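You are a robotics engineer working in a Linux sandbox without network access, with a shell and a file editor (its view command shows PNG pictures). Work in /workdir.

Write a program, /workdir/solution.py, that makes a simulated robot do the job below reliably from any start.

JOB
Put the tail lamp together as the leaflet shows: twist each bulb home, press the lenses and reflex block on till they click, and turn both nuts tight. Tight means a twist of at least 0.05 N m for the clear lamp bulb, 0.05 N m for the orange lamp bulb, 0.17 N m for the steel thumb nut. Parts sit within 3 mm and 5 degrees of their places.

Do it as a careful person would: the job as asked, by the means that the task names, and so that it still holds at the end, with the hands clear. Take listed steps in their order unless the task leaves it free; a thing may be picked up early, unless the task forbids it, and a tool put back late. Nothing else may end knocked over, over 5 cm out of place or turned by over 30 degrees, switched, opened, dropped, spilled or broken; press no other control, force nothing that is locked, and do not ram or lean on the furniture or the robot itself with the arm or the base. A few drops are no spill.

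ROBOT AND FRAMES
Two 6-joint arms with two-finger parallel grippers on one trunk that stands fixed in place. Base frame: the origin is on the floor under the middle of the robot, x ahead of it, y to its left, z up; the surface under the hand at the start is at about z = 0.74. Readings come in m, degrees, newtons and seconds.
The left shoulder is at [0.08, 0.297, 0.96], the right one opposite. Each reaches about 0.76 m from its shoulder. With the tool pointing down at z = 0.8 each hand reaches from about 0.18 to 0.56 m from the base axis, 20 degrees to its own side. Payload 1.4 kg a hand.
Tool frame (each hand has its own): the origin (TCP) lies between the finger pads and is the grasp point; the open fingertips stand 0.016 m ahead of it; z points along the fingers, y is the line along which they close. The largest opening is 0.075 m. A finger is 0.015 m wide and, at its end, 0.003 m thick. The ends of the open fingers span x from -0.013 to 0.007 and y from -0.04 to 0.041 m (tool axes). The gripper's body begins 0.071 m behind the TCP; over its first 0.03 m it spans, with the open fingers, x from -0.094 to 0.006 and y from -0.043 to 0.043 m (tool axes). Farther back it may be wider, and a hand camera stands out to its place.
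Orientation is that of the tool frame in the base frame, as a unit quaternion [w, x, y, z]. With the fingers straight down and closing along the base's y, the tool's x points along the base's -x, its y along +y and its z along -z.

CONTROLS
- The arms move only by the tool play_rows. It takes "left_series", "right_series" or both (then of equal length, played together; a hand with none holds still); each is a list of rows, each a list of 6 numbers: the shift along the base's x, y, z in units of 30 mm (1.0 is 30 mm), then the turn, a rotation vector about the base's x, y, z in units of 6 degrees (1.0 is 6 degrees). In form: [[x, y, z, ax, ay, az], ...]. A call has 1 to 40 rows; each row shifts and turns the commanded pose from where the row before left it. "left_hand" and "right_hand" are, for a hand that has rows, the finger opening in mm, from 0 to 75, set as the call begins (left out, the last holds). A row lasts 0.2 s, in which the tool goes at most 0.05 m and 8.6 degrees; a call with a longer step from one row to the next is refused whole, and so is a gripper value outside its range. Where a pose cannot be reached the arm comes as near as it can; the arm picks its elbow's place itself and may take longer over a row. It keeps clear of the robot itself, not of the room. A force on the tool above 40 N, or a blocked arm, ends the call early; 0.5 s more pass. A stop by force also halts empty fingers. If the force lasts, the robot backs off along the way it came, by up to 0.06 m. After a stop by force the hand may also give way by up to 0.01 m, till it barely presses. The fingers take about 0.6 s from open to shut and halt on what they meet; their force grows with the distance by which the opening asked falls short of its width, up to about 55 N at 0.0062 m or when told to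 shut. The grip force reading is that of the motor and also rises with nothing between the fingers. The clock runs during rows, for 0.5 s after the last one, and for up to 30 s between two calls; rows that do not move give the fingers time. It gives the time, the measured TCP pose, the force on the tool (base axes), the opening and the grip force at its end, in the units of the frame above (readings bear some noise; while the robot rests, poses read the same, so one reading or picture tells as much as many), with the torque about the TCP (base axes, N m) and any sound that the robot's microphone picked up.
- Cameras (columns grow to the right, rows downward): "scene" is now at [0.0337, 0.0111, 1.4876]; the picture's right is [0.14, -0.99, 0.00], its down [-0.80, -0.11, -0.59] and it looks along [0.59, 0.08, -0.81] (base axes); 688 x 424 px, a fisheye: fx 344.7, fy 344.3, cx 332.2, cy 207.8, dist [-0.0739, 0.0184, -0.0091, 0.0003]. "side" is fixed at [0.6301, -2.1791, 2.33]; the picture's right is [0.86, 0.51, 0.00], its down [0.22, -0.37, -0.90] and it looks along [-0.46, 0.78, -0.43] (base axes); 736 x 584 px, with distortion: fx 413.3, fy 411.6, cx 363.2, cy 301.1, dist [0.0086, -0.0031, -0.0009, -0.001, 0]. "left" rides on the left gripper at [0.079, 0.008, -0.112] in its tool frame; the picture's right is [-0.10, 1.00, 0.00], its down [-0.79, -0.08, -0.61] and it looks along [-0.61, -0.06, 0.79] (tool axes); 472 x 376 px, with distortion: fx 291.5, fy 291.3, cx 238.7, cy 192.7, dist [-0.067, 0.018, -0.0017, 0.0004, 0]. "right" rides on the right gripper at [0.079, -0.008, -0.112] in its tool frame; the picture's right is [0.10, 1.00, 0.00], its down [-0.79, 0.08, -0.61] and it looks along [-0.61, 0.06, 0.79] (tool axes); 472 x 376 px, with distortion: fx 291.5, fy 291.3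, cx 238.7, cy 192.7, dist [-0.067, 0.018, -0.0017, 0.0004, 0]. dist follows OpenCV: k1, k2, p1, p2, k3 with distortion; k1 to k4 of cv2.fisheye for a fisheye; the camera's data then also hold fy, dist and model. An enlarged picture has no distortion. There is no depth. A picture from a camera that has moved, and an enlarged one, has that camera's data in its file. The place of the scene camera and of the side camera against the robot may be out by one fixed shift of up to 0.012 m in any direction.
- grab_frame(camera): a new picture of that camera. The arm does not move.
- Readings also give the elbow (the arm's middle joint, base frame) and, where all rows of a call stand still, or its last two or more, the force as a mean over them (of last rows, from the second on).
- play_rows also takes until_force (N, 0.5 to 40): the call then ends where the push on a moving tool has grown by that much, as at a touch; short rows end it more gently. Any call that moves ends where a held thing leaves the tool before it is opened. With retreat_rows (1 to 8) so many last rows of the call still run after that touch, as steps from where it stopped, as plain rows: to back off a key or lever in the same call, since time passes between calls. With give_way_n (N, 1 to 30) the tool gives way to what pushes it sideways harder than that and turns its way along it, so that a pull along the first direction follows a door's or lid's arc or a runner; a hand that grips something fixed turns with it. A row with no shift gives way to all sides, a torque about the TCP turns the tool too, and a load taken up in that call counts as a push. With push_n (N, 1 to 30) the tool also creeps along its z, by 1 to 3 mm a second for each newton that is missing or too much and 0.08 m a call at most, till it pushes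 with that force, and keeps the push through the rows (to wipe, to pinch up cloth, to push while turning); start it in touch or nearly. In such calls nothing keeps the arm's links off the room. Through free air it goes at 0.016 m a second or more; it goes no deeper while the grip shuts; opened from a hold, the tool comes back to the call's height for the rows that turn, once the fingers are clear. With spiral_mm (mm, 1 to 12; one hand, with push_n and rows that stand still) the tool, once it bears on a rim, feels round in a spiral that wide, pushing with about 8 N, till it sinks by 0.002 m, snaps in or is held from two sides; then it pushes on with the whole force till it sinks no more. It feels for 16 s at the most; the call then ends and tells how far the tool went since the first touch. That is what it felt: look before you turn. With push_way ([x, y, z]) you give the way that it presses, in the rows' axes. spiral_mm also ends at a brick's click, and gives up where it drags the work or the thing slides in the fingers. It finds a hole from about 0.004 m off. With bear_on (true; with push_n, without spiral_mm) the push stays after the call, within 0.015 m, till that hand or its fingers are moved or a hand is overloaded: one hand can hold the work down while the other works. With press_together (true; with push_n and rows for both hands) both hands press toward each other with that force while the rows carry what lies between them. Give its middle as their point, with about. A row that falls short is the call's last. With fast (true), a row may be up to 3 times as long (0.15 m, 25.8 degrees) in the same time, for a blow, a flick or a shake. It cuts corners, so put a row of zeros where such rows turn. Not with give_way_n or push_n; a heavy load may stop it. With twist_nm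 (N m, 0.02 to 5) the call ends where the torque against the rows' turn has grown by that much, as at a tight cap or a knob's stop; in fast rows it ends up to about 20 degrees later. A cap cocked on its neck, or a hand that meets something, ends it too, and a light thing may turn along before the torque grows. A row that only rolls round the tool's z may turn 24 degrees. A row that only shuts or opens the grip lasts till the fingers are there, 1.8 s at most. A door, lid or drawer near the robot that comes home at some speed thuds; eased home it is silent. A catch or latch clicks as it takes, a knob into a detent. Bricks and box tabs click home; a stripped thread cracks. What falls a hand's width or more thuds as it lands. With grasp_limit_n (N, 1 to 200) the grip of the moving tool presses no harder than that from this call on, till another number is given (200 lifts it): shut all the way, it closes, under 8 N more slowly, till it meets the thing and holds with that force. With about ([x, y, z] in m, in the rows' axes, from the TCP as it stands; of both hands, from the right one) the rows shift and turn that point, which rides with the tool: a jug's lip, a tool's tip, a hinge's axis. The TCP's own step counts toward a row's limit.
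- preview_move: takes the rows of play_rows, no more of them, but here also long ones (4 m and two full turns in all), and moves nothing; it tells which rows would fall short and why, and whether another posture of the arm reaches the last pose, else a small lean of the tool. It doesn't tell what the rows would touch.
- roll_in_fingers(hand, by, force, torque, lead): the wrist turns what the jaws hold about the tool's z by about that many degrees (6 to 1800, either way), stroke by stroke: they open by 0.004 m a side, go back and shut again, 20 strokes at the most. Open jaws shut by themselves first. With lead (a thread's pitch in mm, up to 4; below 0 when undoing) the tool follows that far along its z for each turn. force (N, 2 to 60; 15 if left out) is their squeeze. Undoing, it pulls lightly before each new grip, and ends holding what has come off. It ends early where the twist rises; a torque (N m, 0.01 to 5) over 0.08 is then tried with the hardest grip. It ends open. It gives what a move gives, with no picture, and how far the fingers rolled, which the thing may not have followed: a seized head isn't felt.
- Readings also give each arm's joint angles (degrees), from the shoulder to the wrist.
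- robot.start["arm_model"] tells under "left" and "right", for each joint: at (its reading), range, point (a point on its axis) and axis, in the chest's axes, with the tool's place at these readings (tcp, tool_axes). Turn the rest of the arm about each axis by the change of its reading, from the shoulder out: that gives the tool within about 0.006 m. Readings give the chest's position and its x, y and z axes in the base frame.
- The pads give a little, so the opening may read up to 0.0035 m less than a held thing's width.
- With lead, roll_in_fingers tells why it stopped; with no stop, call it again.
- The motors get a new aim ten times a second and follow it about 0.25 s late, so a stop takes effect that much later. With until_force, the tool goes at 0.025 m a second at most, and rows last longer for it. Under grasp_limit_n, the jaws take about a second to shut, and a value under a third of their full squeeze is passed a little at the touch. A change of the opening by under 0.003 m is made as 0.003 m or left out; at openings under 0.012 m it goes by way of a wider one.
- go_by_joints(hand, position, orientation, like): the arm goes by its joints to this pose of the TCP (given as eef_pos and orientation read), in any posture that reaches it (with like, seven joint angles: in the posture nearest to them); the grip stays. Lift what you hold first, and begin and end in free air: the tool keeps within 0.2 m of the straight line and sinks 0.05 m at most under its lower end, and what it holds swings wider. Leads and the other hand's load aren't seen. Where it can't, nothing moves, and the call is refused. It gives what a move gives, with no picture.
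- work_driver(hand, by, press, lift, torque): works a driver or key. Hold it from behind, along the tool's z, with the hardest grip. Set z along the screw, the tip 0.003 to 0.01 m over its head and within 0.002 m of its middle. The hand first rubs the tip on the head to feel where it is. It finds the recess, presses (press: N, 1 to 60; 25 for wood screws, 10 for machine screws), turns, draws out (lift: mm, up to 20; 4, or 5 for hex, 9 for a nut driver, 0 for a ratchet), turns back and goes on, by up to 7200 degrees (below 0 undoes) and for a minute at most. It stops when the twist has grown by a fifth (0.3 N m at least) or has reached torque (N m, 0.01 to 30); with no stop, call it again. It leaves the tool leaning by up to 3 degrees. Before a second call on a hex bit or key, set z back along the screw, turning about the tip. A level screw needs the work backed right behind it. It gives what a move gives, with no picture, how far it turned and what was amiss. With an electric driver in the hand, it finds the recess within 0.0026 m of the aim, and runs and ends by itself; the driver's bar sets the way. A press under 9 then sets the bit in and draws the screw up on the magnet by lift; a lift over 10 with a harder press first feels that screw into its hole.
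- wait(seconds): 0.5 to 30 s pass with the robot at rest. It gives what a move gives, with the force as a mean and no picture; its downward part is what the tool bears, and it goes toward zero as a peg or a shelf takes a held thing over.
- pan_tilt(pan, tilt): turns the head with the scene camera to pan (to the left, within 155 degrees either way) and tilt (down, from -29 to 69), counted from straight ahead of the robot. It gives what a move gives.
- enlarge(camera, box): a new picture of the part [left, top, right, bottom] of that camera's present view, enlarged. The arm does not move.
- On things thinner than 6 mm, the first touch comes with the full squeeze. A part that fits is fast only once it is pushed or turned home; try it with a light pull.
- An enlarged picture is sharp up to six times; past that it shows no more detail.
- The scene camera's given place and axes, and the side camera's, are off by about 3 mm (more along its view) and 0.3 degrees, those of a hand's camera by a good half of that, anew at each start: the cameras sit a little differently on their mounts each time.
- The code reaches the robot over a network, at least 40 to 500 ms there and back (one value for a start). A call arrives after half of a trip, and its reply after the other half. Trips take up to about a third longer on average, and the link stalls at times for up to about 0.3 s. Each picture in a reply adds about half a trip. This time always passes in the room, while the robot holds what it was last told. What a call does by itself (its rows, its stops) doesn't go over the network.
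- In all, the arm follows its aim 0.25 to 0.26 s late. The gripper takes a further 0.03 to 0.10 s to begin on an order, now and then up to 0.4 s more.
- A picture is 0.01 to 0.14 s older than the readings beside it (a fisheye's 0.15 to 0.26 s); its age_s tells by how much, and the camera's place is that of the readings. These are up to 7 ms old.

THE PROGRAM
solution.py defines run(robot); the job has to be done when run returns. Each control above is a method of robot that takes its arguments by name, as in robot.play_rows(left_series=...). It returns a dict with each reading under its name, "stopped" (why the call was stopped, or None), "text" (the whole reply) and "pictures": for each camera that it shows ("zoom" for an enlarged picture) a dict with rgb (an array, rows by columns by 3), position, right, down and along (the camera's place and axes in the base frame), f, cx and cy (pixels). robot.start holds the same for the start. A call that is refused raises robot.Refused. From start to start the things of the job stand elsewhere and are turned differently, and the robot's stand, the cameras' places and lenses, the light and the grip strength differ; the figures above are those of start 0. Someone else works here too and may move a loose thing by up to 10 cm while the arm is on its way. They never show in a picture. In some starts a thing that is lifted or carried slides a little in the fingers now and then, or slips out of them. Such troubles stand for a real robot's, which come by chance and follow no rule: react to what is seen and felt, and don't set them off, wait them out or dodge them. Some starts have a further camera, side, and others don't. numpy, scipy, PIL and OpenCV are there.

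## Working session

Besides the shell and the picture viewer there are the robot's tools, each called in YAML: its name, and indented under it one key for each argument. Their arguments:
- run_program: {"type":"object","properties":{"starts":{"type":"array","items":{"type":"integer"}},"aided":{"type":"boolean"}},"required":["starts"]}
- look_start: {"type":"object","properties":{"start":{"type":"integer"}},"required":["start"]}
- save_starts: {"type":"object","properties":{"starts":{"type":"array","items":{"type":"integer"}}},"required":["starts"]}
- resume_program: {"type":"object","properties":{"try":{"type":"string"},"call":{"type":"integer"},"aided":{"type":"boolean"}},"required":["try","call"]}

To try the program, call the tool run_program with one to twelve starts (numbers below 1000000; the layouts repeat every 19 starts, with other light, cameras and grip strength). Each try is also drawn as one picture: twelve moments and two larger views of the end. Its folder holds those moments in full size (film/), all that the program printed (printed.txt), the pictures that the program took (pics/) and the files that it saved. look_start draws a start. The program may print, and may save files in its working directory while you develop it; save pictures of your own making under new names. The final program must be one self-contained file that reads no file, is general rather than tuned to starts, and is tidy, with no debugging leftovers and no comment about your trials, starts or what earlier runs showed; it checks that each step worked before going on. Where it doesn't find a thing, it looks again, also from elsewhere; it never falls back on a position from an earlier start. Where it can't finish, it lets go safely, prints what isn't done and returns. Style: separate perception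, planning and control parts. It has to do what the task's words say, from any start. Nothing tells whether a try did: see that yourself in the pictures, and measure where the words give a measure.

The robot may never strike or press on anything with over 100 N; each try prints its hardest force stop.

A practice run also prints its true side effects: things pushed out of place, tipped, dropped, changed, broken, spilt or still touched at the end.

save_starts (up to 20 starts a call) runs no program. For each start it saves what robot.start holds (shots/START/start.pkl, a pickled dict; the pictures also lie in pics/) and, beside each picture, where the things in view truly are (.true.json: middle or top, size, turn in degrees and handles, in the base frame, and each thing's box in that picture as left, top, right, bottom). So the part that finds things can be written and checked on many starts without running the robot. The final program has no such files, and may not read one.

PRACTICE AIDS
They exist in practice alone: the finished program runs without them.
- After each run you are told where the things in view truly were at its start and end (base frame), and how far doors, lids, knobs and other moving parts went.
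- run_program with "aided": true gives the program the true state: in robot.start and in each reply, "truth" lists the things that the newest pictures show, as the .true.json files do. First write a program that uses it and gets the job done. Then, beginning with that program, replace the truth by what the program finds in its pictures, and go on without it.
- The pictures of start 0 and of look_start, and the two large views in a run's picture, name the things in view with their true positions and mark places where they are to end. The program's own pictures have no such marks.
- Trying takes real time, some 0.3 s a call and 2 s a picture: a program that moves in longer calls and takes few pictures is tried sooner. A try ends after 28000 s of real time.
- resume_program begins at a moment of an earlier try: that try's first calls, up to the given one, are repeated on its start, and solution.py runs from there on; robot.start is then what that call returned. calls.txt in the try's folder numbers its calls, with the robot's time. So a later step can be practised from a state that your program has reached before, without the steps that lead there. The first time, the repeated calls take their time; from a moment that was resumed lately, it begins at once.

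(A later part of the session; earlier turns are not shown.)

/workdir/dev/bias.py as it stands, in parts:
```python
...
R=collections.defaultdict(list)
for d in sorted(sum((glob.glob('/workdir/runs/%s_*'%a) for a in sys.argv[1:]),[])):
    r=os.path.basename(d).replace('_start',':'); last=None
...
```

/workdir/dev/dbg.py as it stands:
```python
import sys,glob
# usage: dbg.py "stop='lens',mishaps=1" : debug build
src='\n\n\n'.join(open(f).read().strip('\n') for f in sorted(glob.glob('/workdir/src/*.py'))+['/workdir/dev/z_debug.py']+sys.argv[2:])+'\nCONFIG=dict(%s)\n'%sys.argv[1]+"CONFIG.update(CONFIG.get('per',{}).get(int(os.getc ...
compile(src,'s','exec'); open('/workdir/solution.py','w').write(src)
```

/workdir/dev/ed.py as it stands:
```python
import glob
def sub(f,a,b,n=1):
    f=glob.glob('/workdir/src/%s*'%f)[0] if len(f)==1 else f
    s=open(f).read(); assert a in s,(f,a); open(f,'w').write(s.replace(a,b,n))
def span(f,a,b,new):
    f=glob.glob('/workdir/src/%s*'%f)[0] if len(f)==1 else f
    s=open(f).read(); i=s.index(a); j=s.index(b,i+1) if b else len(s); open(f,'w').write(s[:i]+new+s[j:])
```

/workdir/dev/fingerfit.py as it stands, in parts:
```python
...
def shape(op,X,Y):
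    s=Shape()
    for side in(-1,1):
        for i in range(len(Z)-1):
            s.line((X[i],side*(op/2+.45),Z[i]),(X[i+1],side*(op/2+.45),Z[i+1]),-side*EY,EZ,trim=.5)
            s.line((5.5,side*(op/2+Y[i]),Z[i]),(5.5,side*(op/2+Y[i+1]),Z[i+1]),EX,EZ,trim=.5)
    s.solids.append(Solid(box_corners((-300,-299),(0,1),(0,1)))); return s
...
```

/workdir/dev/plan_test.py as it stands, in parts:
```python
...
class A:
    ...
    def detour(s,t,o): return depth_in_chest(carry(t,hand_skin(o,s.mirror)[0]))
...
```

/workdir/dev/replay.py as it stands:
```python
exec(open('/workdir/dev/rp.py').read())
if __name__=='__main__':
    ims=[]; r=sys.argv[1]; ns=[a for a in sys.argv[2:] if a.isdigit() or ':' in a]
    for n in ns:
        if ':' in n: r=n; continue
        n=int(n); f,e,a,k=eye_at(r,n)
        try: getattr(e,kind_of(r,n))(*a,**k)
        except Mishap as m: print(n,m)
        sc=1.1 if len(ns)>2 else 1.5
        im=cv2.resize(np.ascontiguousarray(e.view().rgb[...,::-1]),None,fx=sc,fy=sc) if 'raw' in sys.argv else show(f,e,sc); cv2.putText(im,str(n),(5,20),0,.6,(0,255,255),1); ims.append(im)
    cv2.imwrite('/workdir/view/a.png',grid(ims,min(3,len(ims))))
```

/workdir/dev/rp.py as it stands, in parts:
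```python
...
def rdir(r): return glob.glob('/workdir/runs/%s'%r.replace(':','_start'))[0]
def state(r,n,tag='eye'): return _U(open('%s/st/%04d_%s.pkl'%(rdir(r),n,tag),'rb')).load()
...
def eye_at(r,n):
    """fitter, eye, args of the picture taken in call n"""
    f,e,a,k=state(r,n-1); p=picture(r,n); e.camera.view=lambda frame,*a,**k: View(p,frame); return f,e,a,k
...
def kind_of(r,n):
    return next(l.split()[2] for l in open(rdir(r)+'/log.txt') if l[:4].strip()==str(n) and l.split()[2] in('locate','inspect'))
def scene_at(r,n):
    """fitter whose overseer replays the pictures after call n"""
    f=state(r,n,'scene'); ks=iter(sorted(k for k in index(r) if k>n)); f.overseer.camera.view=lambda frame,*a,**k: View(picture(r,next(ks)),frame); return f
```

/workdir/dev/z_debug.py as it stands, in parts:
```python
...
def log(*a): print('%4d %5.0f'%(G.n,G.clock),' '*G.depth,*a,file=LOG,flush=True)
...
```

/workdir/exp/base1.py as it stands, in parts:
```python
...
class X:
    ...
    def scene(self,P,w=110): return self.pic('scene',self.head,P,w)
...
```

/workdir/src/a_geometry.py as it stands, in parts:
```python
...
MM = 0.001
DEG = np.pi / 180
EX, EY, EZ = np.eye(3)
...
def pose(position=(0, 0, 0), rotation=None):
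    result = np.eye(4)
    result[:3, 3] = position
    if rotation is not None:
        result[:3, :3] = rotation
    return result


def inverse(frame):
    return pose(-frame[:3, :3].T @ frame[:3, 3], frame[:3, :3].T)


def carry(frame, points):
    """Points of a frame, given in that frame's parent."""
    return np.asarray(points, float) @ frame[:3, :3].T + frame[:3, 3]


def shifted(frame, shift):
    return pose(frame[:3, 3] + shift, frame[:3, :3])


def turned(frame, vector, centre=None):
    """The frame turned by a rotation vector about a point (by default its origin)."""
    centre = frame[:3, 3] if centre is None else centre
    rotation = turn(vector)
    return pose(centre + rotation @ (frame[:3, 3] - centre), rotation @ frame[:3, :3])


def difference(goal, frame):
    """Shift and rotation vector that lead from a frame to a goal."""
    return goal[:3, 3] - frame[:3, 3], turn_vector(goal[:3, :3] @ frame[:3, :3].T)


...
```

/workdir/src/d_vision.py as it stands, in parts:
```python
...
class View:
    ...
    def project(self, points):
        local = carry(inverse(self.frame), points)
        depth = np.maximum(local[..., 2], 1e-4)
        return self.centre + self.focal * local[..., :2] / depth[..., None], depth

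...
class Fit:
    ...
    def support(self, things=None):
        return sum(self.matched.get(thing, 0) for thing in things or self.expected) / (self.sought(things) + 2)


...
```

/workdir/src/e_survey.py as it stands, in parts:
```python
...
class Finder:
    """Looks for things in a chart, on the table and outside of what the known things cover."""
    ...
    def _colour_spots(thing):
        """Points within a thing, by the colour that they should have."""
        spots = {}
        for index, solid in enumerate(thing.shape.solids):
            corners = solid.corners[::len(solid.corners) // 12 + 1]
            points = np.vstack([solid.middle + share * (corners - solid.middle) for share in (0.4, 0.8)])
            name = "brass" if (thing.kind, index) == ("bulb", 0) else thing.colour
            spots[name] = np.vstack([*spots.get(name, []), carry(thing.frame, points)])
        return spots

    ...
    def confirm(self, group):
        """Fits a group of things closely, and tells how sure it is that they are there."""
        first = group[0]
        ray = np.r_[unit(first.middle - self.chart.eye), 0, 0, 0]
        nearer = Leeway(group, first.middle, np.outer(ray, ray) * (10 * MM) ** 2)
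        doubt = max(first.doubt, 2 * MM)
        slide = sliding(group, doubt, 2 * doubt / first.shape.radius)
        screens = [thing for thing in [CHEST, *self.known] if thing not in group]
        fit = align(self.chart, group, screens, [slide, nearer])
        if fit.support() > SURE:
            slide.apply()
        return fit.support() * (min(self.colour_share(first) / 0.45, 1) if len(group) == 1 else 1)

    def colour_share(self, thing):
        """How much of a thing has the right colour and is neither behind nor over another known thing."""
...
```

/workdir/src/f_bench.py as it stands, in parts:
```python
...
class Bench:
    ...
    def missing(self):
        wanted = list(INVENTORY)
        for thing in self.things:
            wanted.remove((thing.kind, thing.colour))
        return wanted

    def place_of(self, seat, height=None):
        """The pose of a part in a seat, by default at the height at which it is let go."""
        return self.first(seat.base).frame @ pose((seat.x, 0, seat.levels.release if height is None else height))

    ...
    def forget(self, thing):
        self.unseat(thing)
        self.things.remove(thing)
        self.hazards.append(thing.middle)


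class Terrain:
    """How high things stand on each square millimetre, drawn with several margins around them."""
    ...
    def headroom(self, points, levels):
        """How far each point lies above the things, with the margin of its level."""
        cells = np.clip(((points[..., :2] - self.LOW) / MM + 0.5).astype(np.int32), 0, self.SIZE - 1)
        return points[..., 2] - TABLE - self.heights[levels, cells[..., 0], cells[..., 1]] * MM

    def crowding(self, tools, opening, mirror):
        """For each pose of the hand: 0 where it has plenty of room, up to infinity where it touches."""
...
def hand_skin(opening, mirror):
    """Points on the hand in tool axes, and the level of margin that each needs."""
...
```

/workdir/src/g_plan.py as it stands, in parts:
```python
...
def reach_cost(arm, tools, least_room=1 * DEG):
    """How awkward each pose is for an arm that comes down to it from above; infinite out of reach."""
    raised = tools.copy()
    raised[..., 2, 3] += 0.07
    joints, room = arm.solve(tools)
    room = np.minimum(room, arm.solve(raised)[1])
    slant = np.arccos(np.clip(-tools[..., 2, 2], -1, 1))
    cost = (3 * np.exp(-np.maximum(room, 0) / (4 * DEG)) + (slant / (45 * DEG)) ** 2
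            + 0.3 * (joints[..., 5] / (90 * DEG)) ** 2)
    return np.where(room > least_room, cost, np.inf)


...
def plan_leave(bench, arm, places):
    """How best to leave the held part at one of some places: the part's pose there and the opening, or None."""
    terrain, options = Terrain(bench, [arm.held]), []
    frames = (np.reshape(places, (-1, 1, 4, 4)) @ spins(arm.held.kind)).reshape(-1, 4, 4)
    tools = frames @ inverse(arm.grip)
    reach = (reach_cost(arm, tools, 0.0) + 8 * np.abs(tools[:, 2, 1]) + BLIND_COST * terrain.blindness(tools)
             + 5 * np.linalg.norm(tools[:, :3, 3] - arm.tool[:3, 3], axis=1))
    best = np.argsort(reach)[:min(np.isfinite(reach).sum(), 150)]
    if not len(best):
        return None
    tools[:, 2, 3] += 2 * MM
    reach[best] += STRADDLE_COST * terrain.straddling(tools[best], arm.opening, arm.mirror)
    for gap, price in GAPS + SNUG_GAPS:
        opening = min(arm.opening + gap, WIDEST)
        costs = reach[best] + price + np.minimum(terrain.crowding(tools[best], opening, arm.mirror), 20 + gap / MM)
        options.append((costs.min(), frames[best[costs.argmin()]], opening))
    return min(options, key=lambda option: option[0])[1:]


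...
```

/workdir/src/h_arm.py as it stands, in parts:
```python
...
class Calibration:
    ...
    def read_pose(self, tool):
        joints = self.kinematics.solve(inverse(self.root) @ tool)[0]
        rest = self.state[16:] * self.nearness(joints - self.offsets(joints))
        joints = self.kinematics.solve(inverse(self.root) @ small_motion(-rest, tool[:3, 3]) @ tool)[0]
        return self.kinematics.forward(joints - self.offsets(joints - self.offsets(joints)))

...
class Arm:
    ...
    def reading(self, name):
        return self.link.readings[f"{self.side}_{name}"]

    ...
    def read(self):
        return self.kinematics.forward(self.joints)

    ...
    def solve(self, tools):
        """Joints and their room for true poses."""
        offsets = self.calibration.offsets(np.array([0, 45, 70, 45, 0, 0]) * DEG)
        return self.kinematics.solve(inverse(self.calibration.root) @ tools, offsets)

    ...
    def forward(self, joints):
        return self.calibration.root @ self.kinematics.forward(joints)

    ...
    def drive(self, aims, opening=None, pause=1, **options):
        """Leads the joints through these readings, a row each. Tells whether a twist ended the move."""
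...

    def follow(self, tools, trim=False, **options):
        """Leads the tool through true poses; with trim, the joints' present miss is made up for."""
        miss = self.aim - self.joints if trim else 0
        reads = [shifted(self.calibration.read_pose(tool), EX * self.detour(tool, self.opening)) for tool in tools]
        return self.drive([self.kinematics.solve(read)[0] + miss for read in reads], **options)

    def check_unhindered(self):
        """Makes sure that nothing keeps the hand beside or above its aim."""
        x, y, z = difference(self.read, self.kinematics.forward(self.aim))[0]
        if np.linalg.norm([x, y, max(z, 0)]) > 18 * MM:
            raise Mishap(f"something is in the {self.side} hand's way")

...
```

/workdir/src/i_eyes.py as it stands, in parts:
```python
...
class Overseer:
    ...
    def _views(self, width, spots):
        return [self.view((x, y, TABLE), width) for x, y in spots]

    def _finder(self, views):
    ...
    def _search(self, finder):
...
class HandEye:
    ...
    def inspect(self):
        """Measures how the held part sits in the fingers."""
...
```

View /workdir/view/a.png

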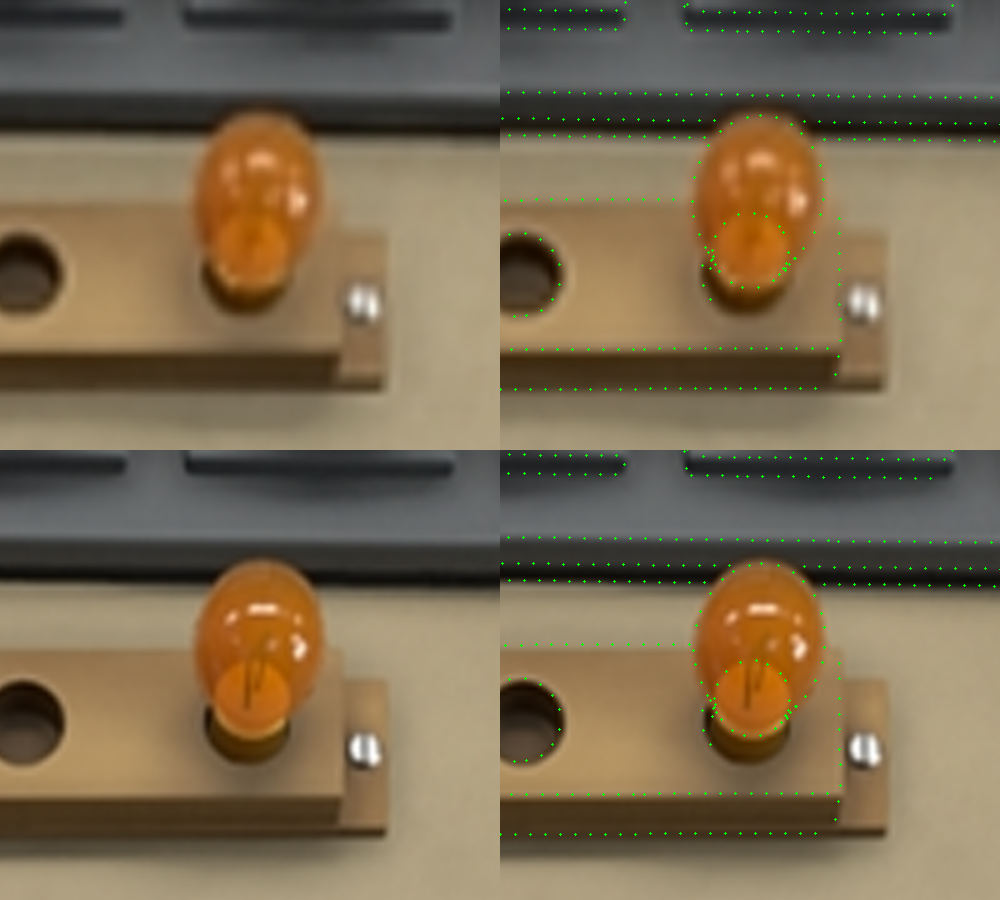

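```bash
cd /workdir && W=150 dev/lg 049:237 539 566 'PICK|INSERT|MOUTH|STIR|inspect|MISHAP|PUT|FORGET|!!|close_in'; echo; W=150 dev/lg 049:237 706 870 'PICK|INSERT|MOUTH|inspect|MISHAP|PUT|FORGET|!!'; echo;  W=150 dev/lg 049:238 238 268 ; echo; W=150 dev/lg 049:238 705 830 'PICK|INSERT|MOUTH|inspect|MISHAP|PUT|FORGET|!!|close_in'; W=150 dev/lg 049:238 902 930 'PICK|INSERT|MOUTH|inspect|MISHAP|PUT|FORGET|!!|close_in'
```

```text
539 PICK right orange lens [440.3 -298.7 768.9] lean 50 > 50 TURN lens cost 15.1 q [0.2 18.5 147.2 -35.4 -0.1 0.3]
545 close_in -> [-1. -0.2 25.8] [0. -0.3 -0.6]
547 close_in -> [0.8 -0.2 1.] [0.1 -0.3 -0.4]
549 !! stopped in row 3 (right hand): the held thing left the tool; the comma []
549 MISHAP the lens slipped out of the fingers
557 PICK right orange lens [442.7 -295.5 768.9] lean 50 > 50 TURN lens cost 17.1 q [2.2 19.1 146.4 -35.1 -4.6 4.]
563 close_in -> [-0.6 0.1 25.6] [0. 0.5 -0.4]
565 close_in -> [0.6 -0. 1.] [0.1 0.5 -0.3]

706 PICK left red lens [440.1 -140.7 768.9] lean 60 > 60 STOP lens cost 12.5 q [-42.9 51.6 96.3 -23.2 -28.1 16.9]
722 inspect lens x1 sup 0.96 [0.2 -0.1 -0.3] [0.1 0.3 -0.2] op 57.4 T[128.3 -101.1 49.] tilt 0 est[131.2 -99.3 50.] 
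722 INSERT left STOP lens
725 inspect lens x1 sup 0.90 [-0.4 -0. 0.1] [0. -0.3 -0.] op 57.4 T[-118.5 -1.4 103.] tilt 1 est[-118.6 -0.1 102.6] 
727 _PASS_MOUTH left
738 inspect lens x1 sup 0.86 [0.3 0.1 0.] [-0. 0.5 -0.] op 57.4 T[-111.5 -0.7 63.] tilt 0 est[-112.3 0.6 62.6] 
738 _PASS_MOUTH left
749 inspect lens x1 sup 0.85 [-0.2 0. 0.2] [0. 0. -0.] op 57.4 T[-113.8 2.1 51.] tilt 2 est[-113. 1.9 51.] 
753 inspect lens x1 sup 0.87 [0.7 -0. -0.3] [-0. 0.8 -0.1] op 57.4 T[-114.8 2. 48.] tilt 2 est[-114.4 1.2 47.1] 
766 inspect lens x1 sup 0.84 [-0.3 0. 0.2] [-0.1 -0.2 -0.] op 57.4 T[-113.8 2.1 51.] tilt 3 est[-112.9 1.3 50.4] 
770 inspect lens x1 sup 0.89 [0.4 -0. -0.2] [-0. 0.4 -0.1] op 57.4 T[-114.7 1. 48.] tilt 2 est[-114.3 0.7 47.3] 
783 inspect lens x1 sup 0.83 [-0.4 0.1 0.2] [-0.1 -0.4 0.] op 57.4 T[-114.9 3. 50.] tilt 2 est[-114.1 1.8 49.6] 
787 inspect lens x1 sup 0.83 [0.1 0. -0.1] [-0.1 -0. -0.] op 57.4 T[-114.9 3. 48.] tilt 2 est[-114.4 1.9 47.6] 
800 inspect lens x1 sup 0.84 [-0.2 0. 0.1] [-0. -0.1 -0.] op 57.4 T[-114.8 2. 50.] tilt 3 est[-114.2 1.5 49.5] 
804 inspect lens x1 sup 0.88 [0.4 0. -0.2] [-0. 0.4 -0.1] op 57.4 T[-115.8 1.9 48.] tilt 3 est[-114.4 0.6 47.5] 
817 inspect lens x1 sup 0.87 [-0.1 0. 0.1] [-0.1 -0. -0.] op 57.4 T[-113. 3.2 52.] tilt 3 est[-112.4 1.4 51.4] 
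821 inspect lens x1 sup 0.91 [0.3 -0. -0.1] [-0. 0.4 -0.] op 57.4 T[-114.9 3. 48.] tilt 2 est[-114.5 1.1 47.3] 
834 inspect lens x1 sup 0.86 [-0.4 0.1 0.1] [-0.1 -0.6 -0.] op 57.4 T[-114.9 3. 50.] tilt 2 est[-114.5 1.8 49.2] 
838 inspect lens x1 sup 0.87 [0.2 0. -0.1] [-0.1 0.3 -0.] op 57.4 T[-114.9 3. 48.] tilt 2 est[-114.5 1.5 47.4] 
840 MISHAP the lens does not go into its seat
842 PUT_DOWN left
854 PICK left red lens [562.4 218.6 768.9] lean 30 > 30 STOP lens cost 15.8 q [-10.5 43. 89.5 18.9 4.8 -9.]
863 inspect lens x1 sup 0.87 [-0.8 -0. 0.3] [-0. 0.4 0.] op 57.1 T[-238.1 -21. 51.] tilt 1 est[-238.2 -20.5 51.7] 
863 INSERT left STOP lens
866 inspect lens x1 sup 0.92 [0.8 -0. -0.2] [0.1 -1.2 0.] op 57.1 T[-113.3 -2.9 108.] tilt 0 est[-112.4 -3.3 107.5] 
868 _PASS_MOUTH left

238 inspect bulb x6 sup 0.60 [0.1 1.1 -1.7] [-0.8 0.4 -0.7] op 22.2 T[-49.4 -134.6 20.] tilt 69 est[-49.6 -133.4 37.6] 
238 INSERT left TURN bulb
240 locate l plate x1 sup 0.89/0.87 n801 [1.1 -1.1 -0.4] [0. 0.4 -0.] slide [-0.4 0.6 0. 0.2] 
241 inspect bulb x6 sup 0.58 [0.2 0.2 -0.4] [-0.5 -2.6 -0.4] op 22.2 T[-57.6 13. 76.] tilt 11 est[-47.6 -1.4 78.6] 
243 locate l plate x1 sup 0.89/0.88 n756 [0.4 -0.2 0.] [0.1 -0. -0.] slide [-0. -0. 0. 0.] 
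243 close_in -> [0.5 -0.4 53.] [-0.3 0.1 -0.3]
243 _PASS_MOUTH left
245 locate l plate x1 sup 0.87/0.86 n781 [0.4 -0.6 0.4] [-0. 0.1 -0.1] slide [-0. -0.1 0. 0.] 
247 locate l plate x1 sup 0.89/0.87 n775 [0.2 -0.5 0.3] [-0. 0. -0.] slide [-0. -0. 0. 0.] 
249 locate l plate x1 sup 0.88/0.86 n765 [0.2 -0.4 0.4] [0.1 0.1 -0.1] slide [0.1 -0. 0. 0.1] 
250 close_in -> [0.5 2.3 6.8] [0.9 -0.5 -0.8]
250 MISHAP something is in the left hand's way
252 PUT_DOWN left

705 PICK right red lens [786.6 -141.1 768.9] lean 65 > 65 [320. 100.] cost 14.6 q [11.7 82.3 38.1 -4.2 0.5 0.1]
713 close_in -> [-23.2 -3.2 -19.5] [-1.3 5.7 1.1]
714 close_in -> [-23.4 -2.4 -29.9] [-1.9 6.1 0.2]
714 MISHAP something is in the right hand's way
727 FORGET red lens [798.5 -152.6 768.9]
729 PICK right red lens [786.7 -141.1 768.9] lean 65 > 65 [320. 100.] cost 16.7 q [11.8 82.5 37.7 -4. 0.4 0.1]
737 close_in -> [-3.8 2.7 22.8] [-0. -0. -1.4]
740 close_in -> [-8.8 1.1 -13.2] [-0.3 2.3 0.3]
740 MISHAP something is in the right hand's way
747 PICK right red lens [786.4 -139.4 768.9] lean 65 > 65 [320. 100.] cost 18.9 q [11.9 74.7 52.2 -10.5 0.7 -0.2]
751 close_in -> [-1.2 0.1 27.3] [0.1 -0.6 0.3]
755 close_in -> [-0.5 0.2 -0.] [-0.4 -0.1 -0.1]
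758 inspect lens x1 sup 0.95 [-0.7 -0.1 0.2] [0. -0.8 -0.] op 57.3 T[445.4 141. 45.] tilt 1 est[443.8 144.9 47.8] 
758 PUT_DOWN right
759 !! stopped in row 6 (right hand): the held thing left the tool; the comma []
759 MISHAP the lens slipped out of the fingers
772 FORGET red lens [786.2 -139.4 768.9]
774 PICK right red lens [748.5 -158.2 768.9] lean 60 > 60 [320. 100.] cost 16.2 q [11.7 70.6 58.2 -7.4 -2.6 1.8]
782 close_in -> [-0.2 1.1 21.] [0.1 -0.3 -0.1]
784 close_in -> [0.5 0.3 1.1] [-0.1 -0.2 0.1]
787 inspect lens x1 sup 0.86 [-0.7 -0.1 0.5] [0.1 -0.1 -0.1] op 57.3 T[439. 100.4 48.] tilt 1 est[437.9 103.7 49.7] 
787 PUT_DOWN right
798 PICK left red lens [326.1 104.6 768.9] lean 10 > 10 TAIL lens cost 4.8 q [-36.6 25.8 117. 29.6 6. -37.7]
802 close_in -> [-0.9 0.5 28.4] [0.2 0.3 -0.2]
806 close_in -> [-0.6 -0.2 0.3] [0.3 0.3 -0.3]
809 inspect lens x1 sup 0.87 [-0.3 -0.2 0.1] [0.1 -1.2 -0.1] op 57.3 T[-15.4 -91.8 52.] tilt 1 est[-14. -91.6 51.6] 
809 INSERT left TAIL lens
810 !! stopped in row 11 (left hand): the held thing left the tool; the comma []
810 MISHAP the lens slipped out of the fingers
823 FORGET red lens [326.9 105.1 768.9]
825 PICK left red lens [307.5 94.6 768.9] lean 30 > 30 TAIL lens cost 6.6 q [-33.7 16.1 131. 17.4 -26. 57.1]
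902 PICK left red block [324.6 57.2 753.] lean 10 > 10 reflex block cost 13.2 q [-43.2 34.7 109.9 27. 4.5 -27.8]
910 close_in -> [0.6 -0.4 23.3] [-0.2 0.2 -0.4]
914 close_in -> [0.3 -0.3 0.5] [-0.1 0. 0.1]
917 inspect block x1 sup 0.82 [-0.1 0. -0.5] [-0. -3.2 0.1] op 57.3 T[20. -121.4 37.] tilt 0 est[23.3 -120.9 37.7] 
917 INSERT left reflex block
917 MISHAP the block cannot be brought to its place with this grip
919 PUT_DOWN left
```

```bash
cd /workdir && cat > /tmp/e.py <<'E'
exec(open('/workdir/dev/ed.py').read())
sub('e','''        spots = {}
        for index, solid in enumerate(thing.shape.solids):''','''        spots = {}
        brass_shows = thing.kind == "bulb" and (thing.colour == "clear" or thing.frame[2, 2] < 0.5)
        for index, solid in enumerate(thing.shape.solids):''')
sub('e','''"brass" if (thing.kind, index) == ("bulb", 0) else''','''"brass" if brass_shows and index == 0 else''')
sub('e','''        return fit.support() * (min(self.colour_share(first) / 0.45, 1) if len(group) == 1 else 1)
''','''        plainly_there = len(group) > 1 or (first in self.known and fit.support() > 0.85)
        return fit.support() * (1 if plainly_there else min(self.colour_share(first) / 0.45, 1))
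''')
span('h','    def follow(self','    def check_unhindered','''    def follow(self, tools, trim=False, **options):
        """Leads the tool through true poses; with trim, its present miss is made up for."""
        shift, angle = np.multiply(difference(self.kinematics.forward(self.aim), self.read), trim)
        reads = [turned(shifted(self.calibration.read_pose(tool), shift + EX * self.detour(tool, self.opening)), angle)
                 for tool in tools]
        return self.drive([self.kinematics.solve(read)[0] for read in reads], **options)

''')
sub('g','np.exp(-np.maximum(room, 0) / (4 * DEG))','np.exp(-np.maximum(room, least_room) / (4 * DEG))')
sub('g','reach_cost(arm, tools, 0.0)','reach_cost(arm, tools, -2.5 * DEG)')
E
python /tmp/e.py; awk 'length>120{print FILENAME": "FNR": "length}' src/*.py; W=150 dev/lg 049:237 738 753; python dev/replay.py 049:237 744 748 049:238 238 241 249; cat > /tmp/t.py <<'E'
exec(open('/workdir/dev/rp.py').read())
f,e,a,k=state('049:237',748); A=e.arm; b=f.bench; T=Terrain(b,[A.held])
skin,lv=hand_skin(A.opening,A.mirror); P=carry(A.tool,skin)
for L in range(4):
    h=T.headroom(P,L); i=np.argsort(h)[:4]; print(L,[(skin[j]*1e3,P[j]*1e3,round(h[j]*1e3)) for j in i[:2]])
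print(A.joints/DEG,A.aim/DEG,A.reading('ft_force'),[(t.kind,t.middle*1e3) for t in b.loose])
E
python /tmp/t.py
```

```text
738 inspect lens x1 sup 0.86 [0.3 0.1 0.] [-0. 0.5 -0.] op 57.4 T[-111.5 -0.7 63.] tilt 0 est[-112.3 0.6 62.6] 
738 _PASS_MOUTH left
740 locate l plate x1 sup 0.92/0.91 n261 [-0.4 2.2 -0.1] [0. -0.1 0.1] slide [-0.2 -0.3 0. -0.1] 
742 locate l plate x1 sup 0.92/0.91 n261 [-0. 0.3 0.2] [0. -0. 0.] slide [-0.1 -0. 0. -0.] 
744 locate l plate x1 sup 0.92/0.91 n264 [0.1 -0.6 0.5] [-0. 0. -0.] slide [0.1 0.2 0. 0.1] 
746 locate l plate x1 sup 0.89/0.88 n269 [0.1 0.6 0.1] [0.3 0.2 0.4] slide [-0.4 -0.1 0. -0.6] 
746 close_in -> [1.3 1.2 4.9] [-0.3 -1. 0.9]
748 locate l plate x1 sup 0.91/0.91 n269 [0.2 0.2 0.9] [-0. 0.1 0.1] slide [-0. 0. 0. -0.3] 
749 inspect lens x1 sup 0.85 [-0.2 0. 0.2] [0. 0. -0.] op 57.4 T[-113.8 2.1 51.] tilt 2 est[-113. 1.9 51.] 
749 _STIR left
750 push [0.3 0.3 -2.1] [1.3 6.4 2.1] [4.7, -3.3, 0.7]
751 push [-0. -0. -2.] [0.7 3.4 1.1] [-4.8, 4.5, 5.1]
752 locate l plate x1 sup 0.84/0.83 n277 [-0.5 -0.9 0.3] [-0. -0. -0.] slide [-0.8 -0.1 0. 0.1] 
753 inspect lens x1 sup 0.87 [0.7 -0. -0.3] [-0. 0.8 -0.1] op 57.4 T[-114.8 2. 48.] tilt 2 est[-114.4 1.2 47.1] 
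0 [(array([  6.5, -36.5,  -2.6]), array([552.1,  58.9, 805.9]), -3), (array([  4.2, -36.2,  -1.5]), array([554.2,  59. , 807.4]), -2)]
1 [(array([  6.5, -34.2,   6. ]), array([559.9,  60.5, 801.9]), -9), (array([  6.5, -34.2,   6. ]), array([559.9,  60.5, 801.9]), -9)]
2 [(array([  6.5, -31.7,  16. ]), array([568.9,  62.3, 797.2]), -16), (array([  3.1, -32.3,  13.5]), array([568.2,  61.7, 801.4]), -12)]
3 [(array([  6.5, -31.7,  16. ]), array([568.9,  62.3, 797.2]), -19), (array([  6.5, -28.7,  16. ]), array([569.1,  65.3, 797.2]), -19)]
[-27.9  41.5 112.2 -35.2  19.2 -11.2] [-28.8  42.7 111.7 -33.9  19.2 -13. ] [-5.1, 3.0, 8.1] [('rim', array([698.1,   1.5, 745.8])), ('lens', array([ 439.4, -142.1,  768.9])), ('block', array([ 438.1, -218.4,  753. ])), ('rack', array([478.4,  61.8, 746.7])), ('nut', array([439.6, 298.6, 748. ])), ('nut', array([490.1, 194.2, 748. ]))]
```

View /workdir/view/a.png

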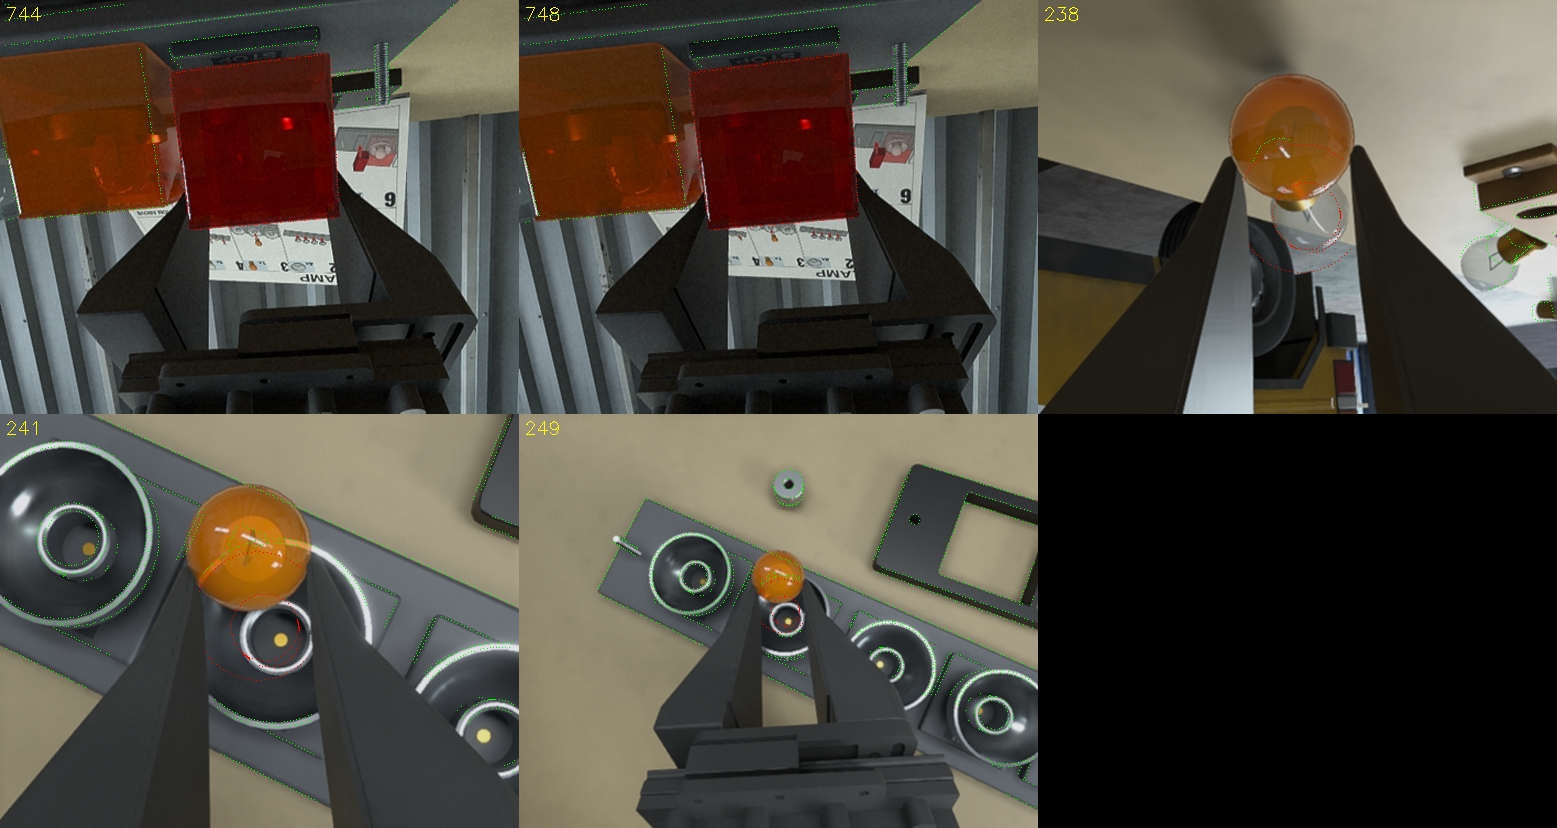

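```bash
cd /workdir && cat > /tmp/e.py <<'E'
exec(open('/workdir/dev/ed.py').read())
sub('g','''        costs = reach[best] + price + np.minimum(terrain.crowding(tools[best], opening, arm.mirror), 20 + gap / MM)
        options.append((costs.min(), frames[best[costs.argmin()]], opening))
    return min(options, key=lambda option: option[0])[1:]
''','''        there, above = (terrain.crowding(pose(EZ * lift) @ tools[best], opening, arm.mirror) for lift in (0, 6 * MM))
        costs = reach[best] + price + np.minimum(there, above + 20 + gap / MM)
        options.append((costs.min(), frames[best[costs.argmin()]], opening))
    cost, frame, opening = min(options, key=lambda option: option[0])
    return (frame, opening) if np.isfinite(cost) else None
''')
E
python /tmp/e.py; cat > /tmp/t.py <<'E'
exec(open('/workdir/dev/rp.py').read())
import re
for d in sorted(glob.glob('runs/%s_*'%sys.argv[1])):
    r=d[5:].replace('_start',':'); out=[]
    for l in open(d+'/log.txt'):
        if 'INSERT' in l and 'rack' not in l:
            n=int(l.split()[0]); name=' '.join(l.split()[4:])
            try: f,e,a,k=eye_at(r,n); e.inspect()
            except Exception as x: out.append('?'); continue
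            A=e.arm; b=f.bench; seat=next(s for s in b.seats if s.name==name)
            p=plan_leave(b,A,[b.place_of(seat)])
            if p is None: out.append('%d %s NONE'%(n,name)); continue
            t=shifted(p[0]@inverse(A.grip),EZ*2*MM); c=Terrain(b,[A.held]).crowding(t[None],p[1],A.mirror)[0]; room=A.solve(t)[1]/DEG
            if np.isinf(c) or room<0: out.append('%d %s c%.1f room %.1f'%(n,name,c,room))
    print(r,*out,flush=True)
E
(timeout 560 python /tmp/t.py 049 > /tmp/o1 2>&1 & timeout 560 python /tmp/t.py '04[78]' > /tmp/o2 2>&1; wait); cat /tmp/o1 /tmp/o2
```

```text
049:232 591 STOP lens cinf room 18.4
049:233 484 TURN lens cinf room 10.2
049:234
049:235
049:236
049:237
049:238
049:239
049:243
049:248
049:250
049:257
047:171
047:172
047:173
047:175
047:176
047:177
047:184
047:188
047:198
047:200
047:203
047:219
048:220
048:221 451 TURN lens cinf room 7.7
048:222
048:223
048:224
048:225
048:226
048:227
048:228
048:229
048:230
048:231
```

```bash
cd /workdir && cat > /tmp/t.py <<'E'
exec(open('/workdir/dev/rp.py').read())
for r,n0,col in (('049:250',240,'orange'),('048:225',60,'clear'),('046:168',60,'clear')):
  n=[int(os.path.basename(p)[:4]) for p in sorted(glob.glob(rdir(r)+'/st/*scene.pkl'))]
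  for n in [k for k in n if k>n0][:1 if col=='orange' else 3]:
    f=scene_at(r,n); O=f.overseer; b=f.bench; t=[t for t in b.things if t.kind=='bulb' and t.frame[2,2]>.9 and t not in b.fitted][0]
    F=O._finder(O._views(*O.COARSE)); print(r,n,F.confirm([t]),F.colour_share(t),[(name,F.chart.tints[name][tuple(np.round(F.chart.project(p)[0]).astype(int).T[::-1])].mean().round(2)) for name,p in F._colour_spots(t).items()])
    b.forget(t); F=Finder(F.chart,b.table,b.leaflet,b.things); O._search(F); print(b.missing())
E
python /tmp/t.py
```

```text
049:250 266 0.9411764705882353 0.914014458656311 [('orange', np.float32(0.91))]
[]
048:225 75 0.7647058823529411 0.5219030976295471 [('brass', np.float32(0.52)), ('clear', np.float32(0.64))]
[]
048:225 107 0.7058823529411765 0.5458150506019592 [('brass', np.float32(0.55)), ('clear', np.float32(0.64))]
[]
048:225 137 0.68 0.5335813760757446 [('brass', np.float32(0.53)), ('clear', np.float32(0.64))]
[]
046:168 64 0.8431372549019608 0.5637771487236023 [('brass', np.float32(0.56)), ('clear', np.float32(0.69))]
[]
046:168 96 0.8431372549019608 0.5589872598648071 [('brass', np.float32(0.56)), ('clear', np.float32(0.7))]
[]
046:168 132 0.8653846153846154 0.5375337600708008 [('brass', np.float32(0.54)), ('clear', np.float32(0.7))]
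[]
```

```bash
cd /workdir && python dev/dbg.py "mishaps=14,real=14000"
```

```text
(no output)
```

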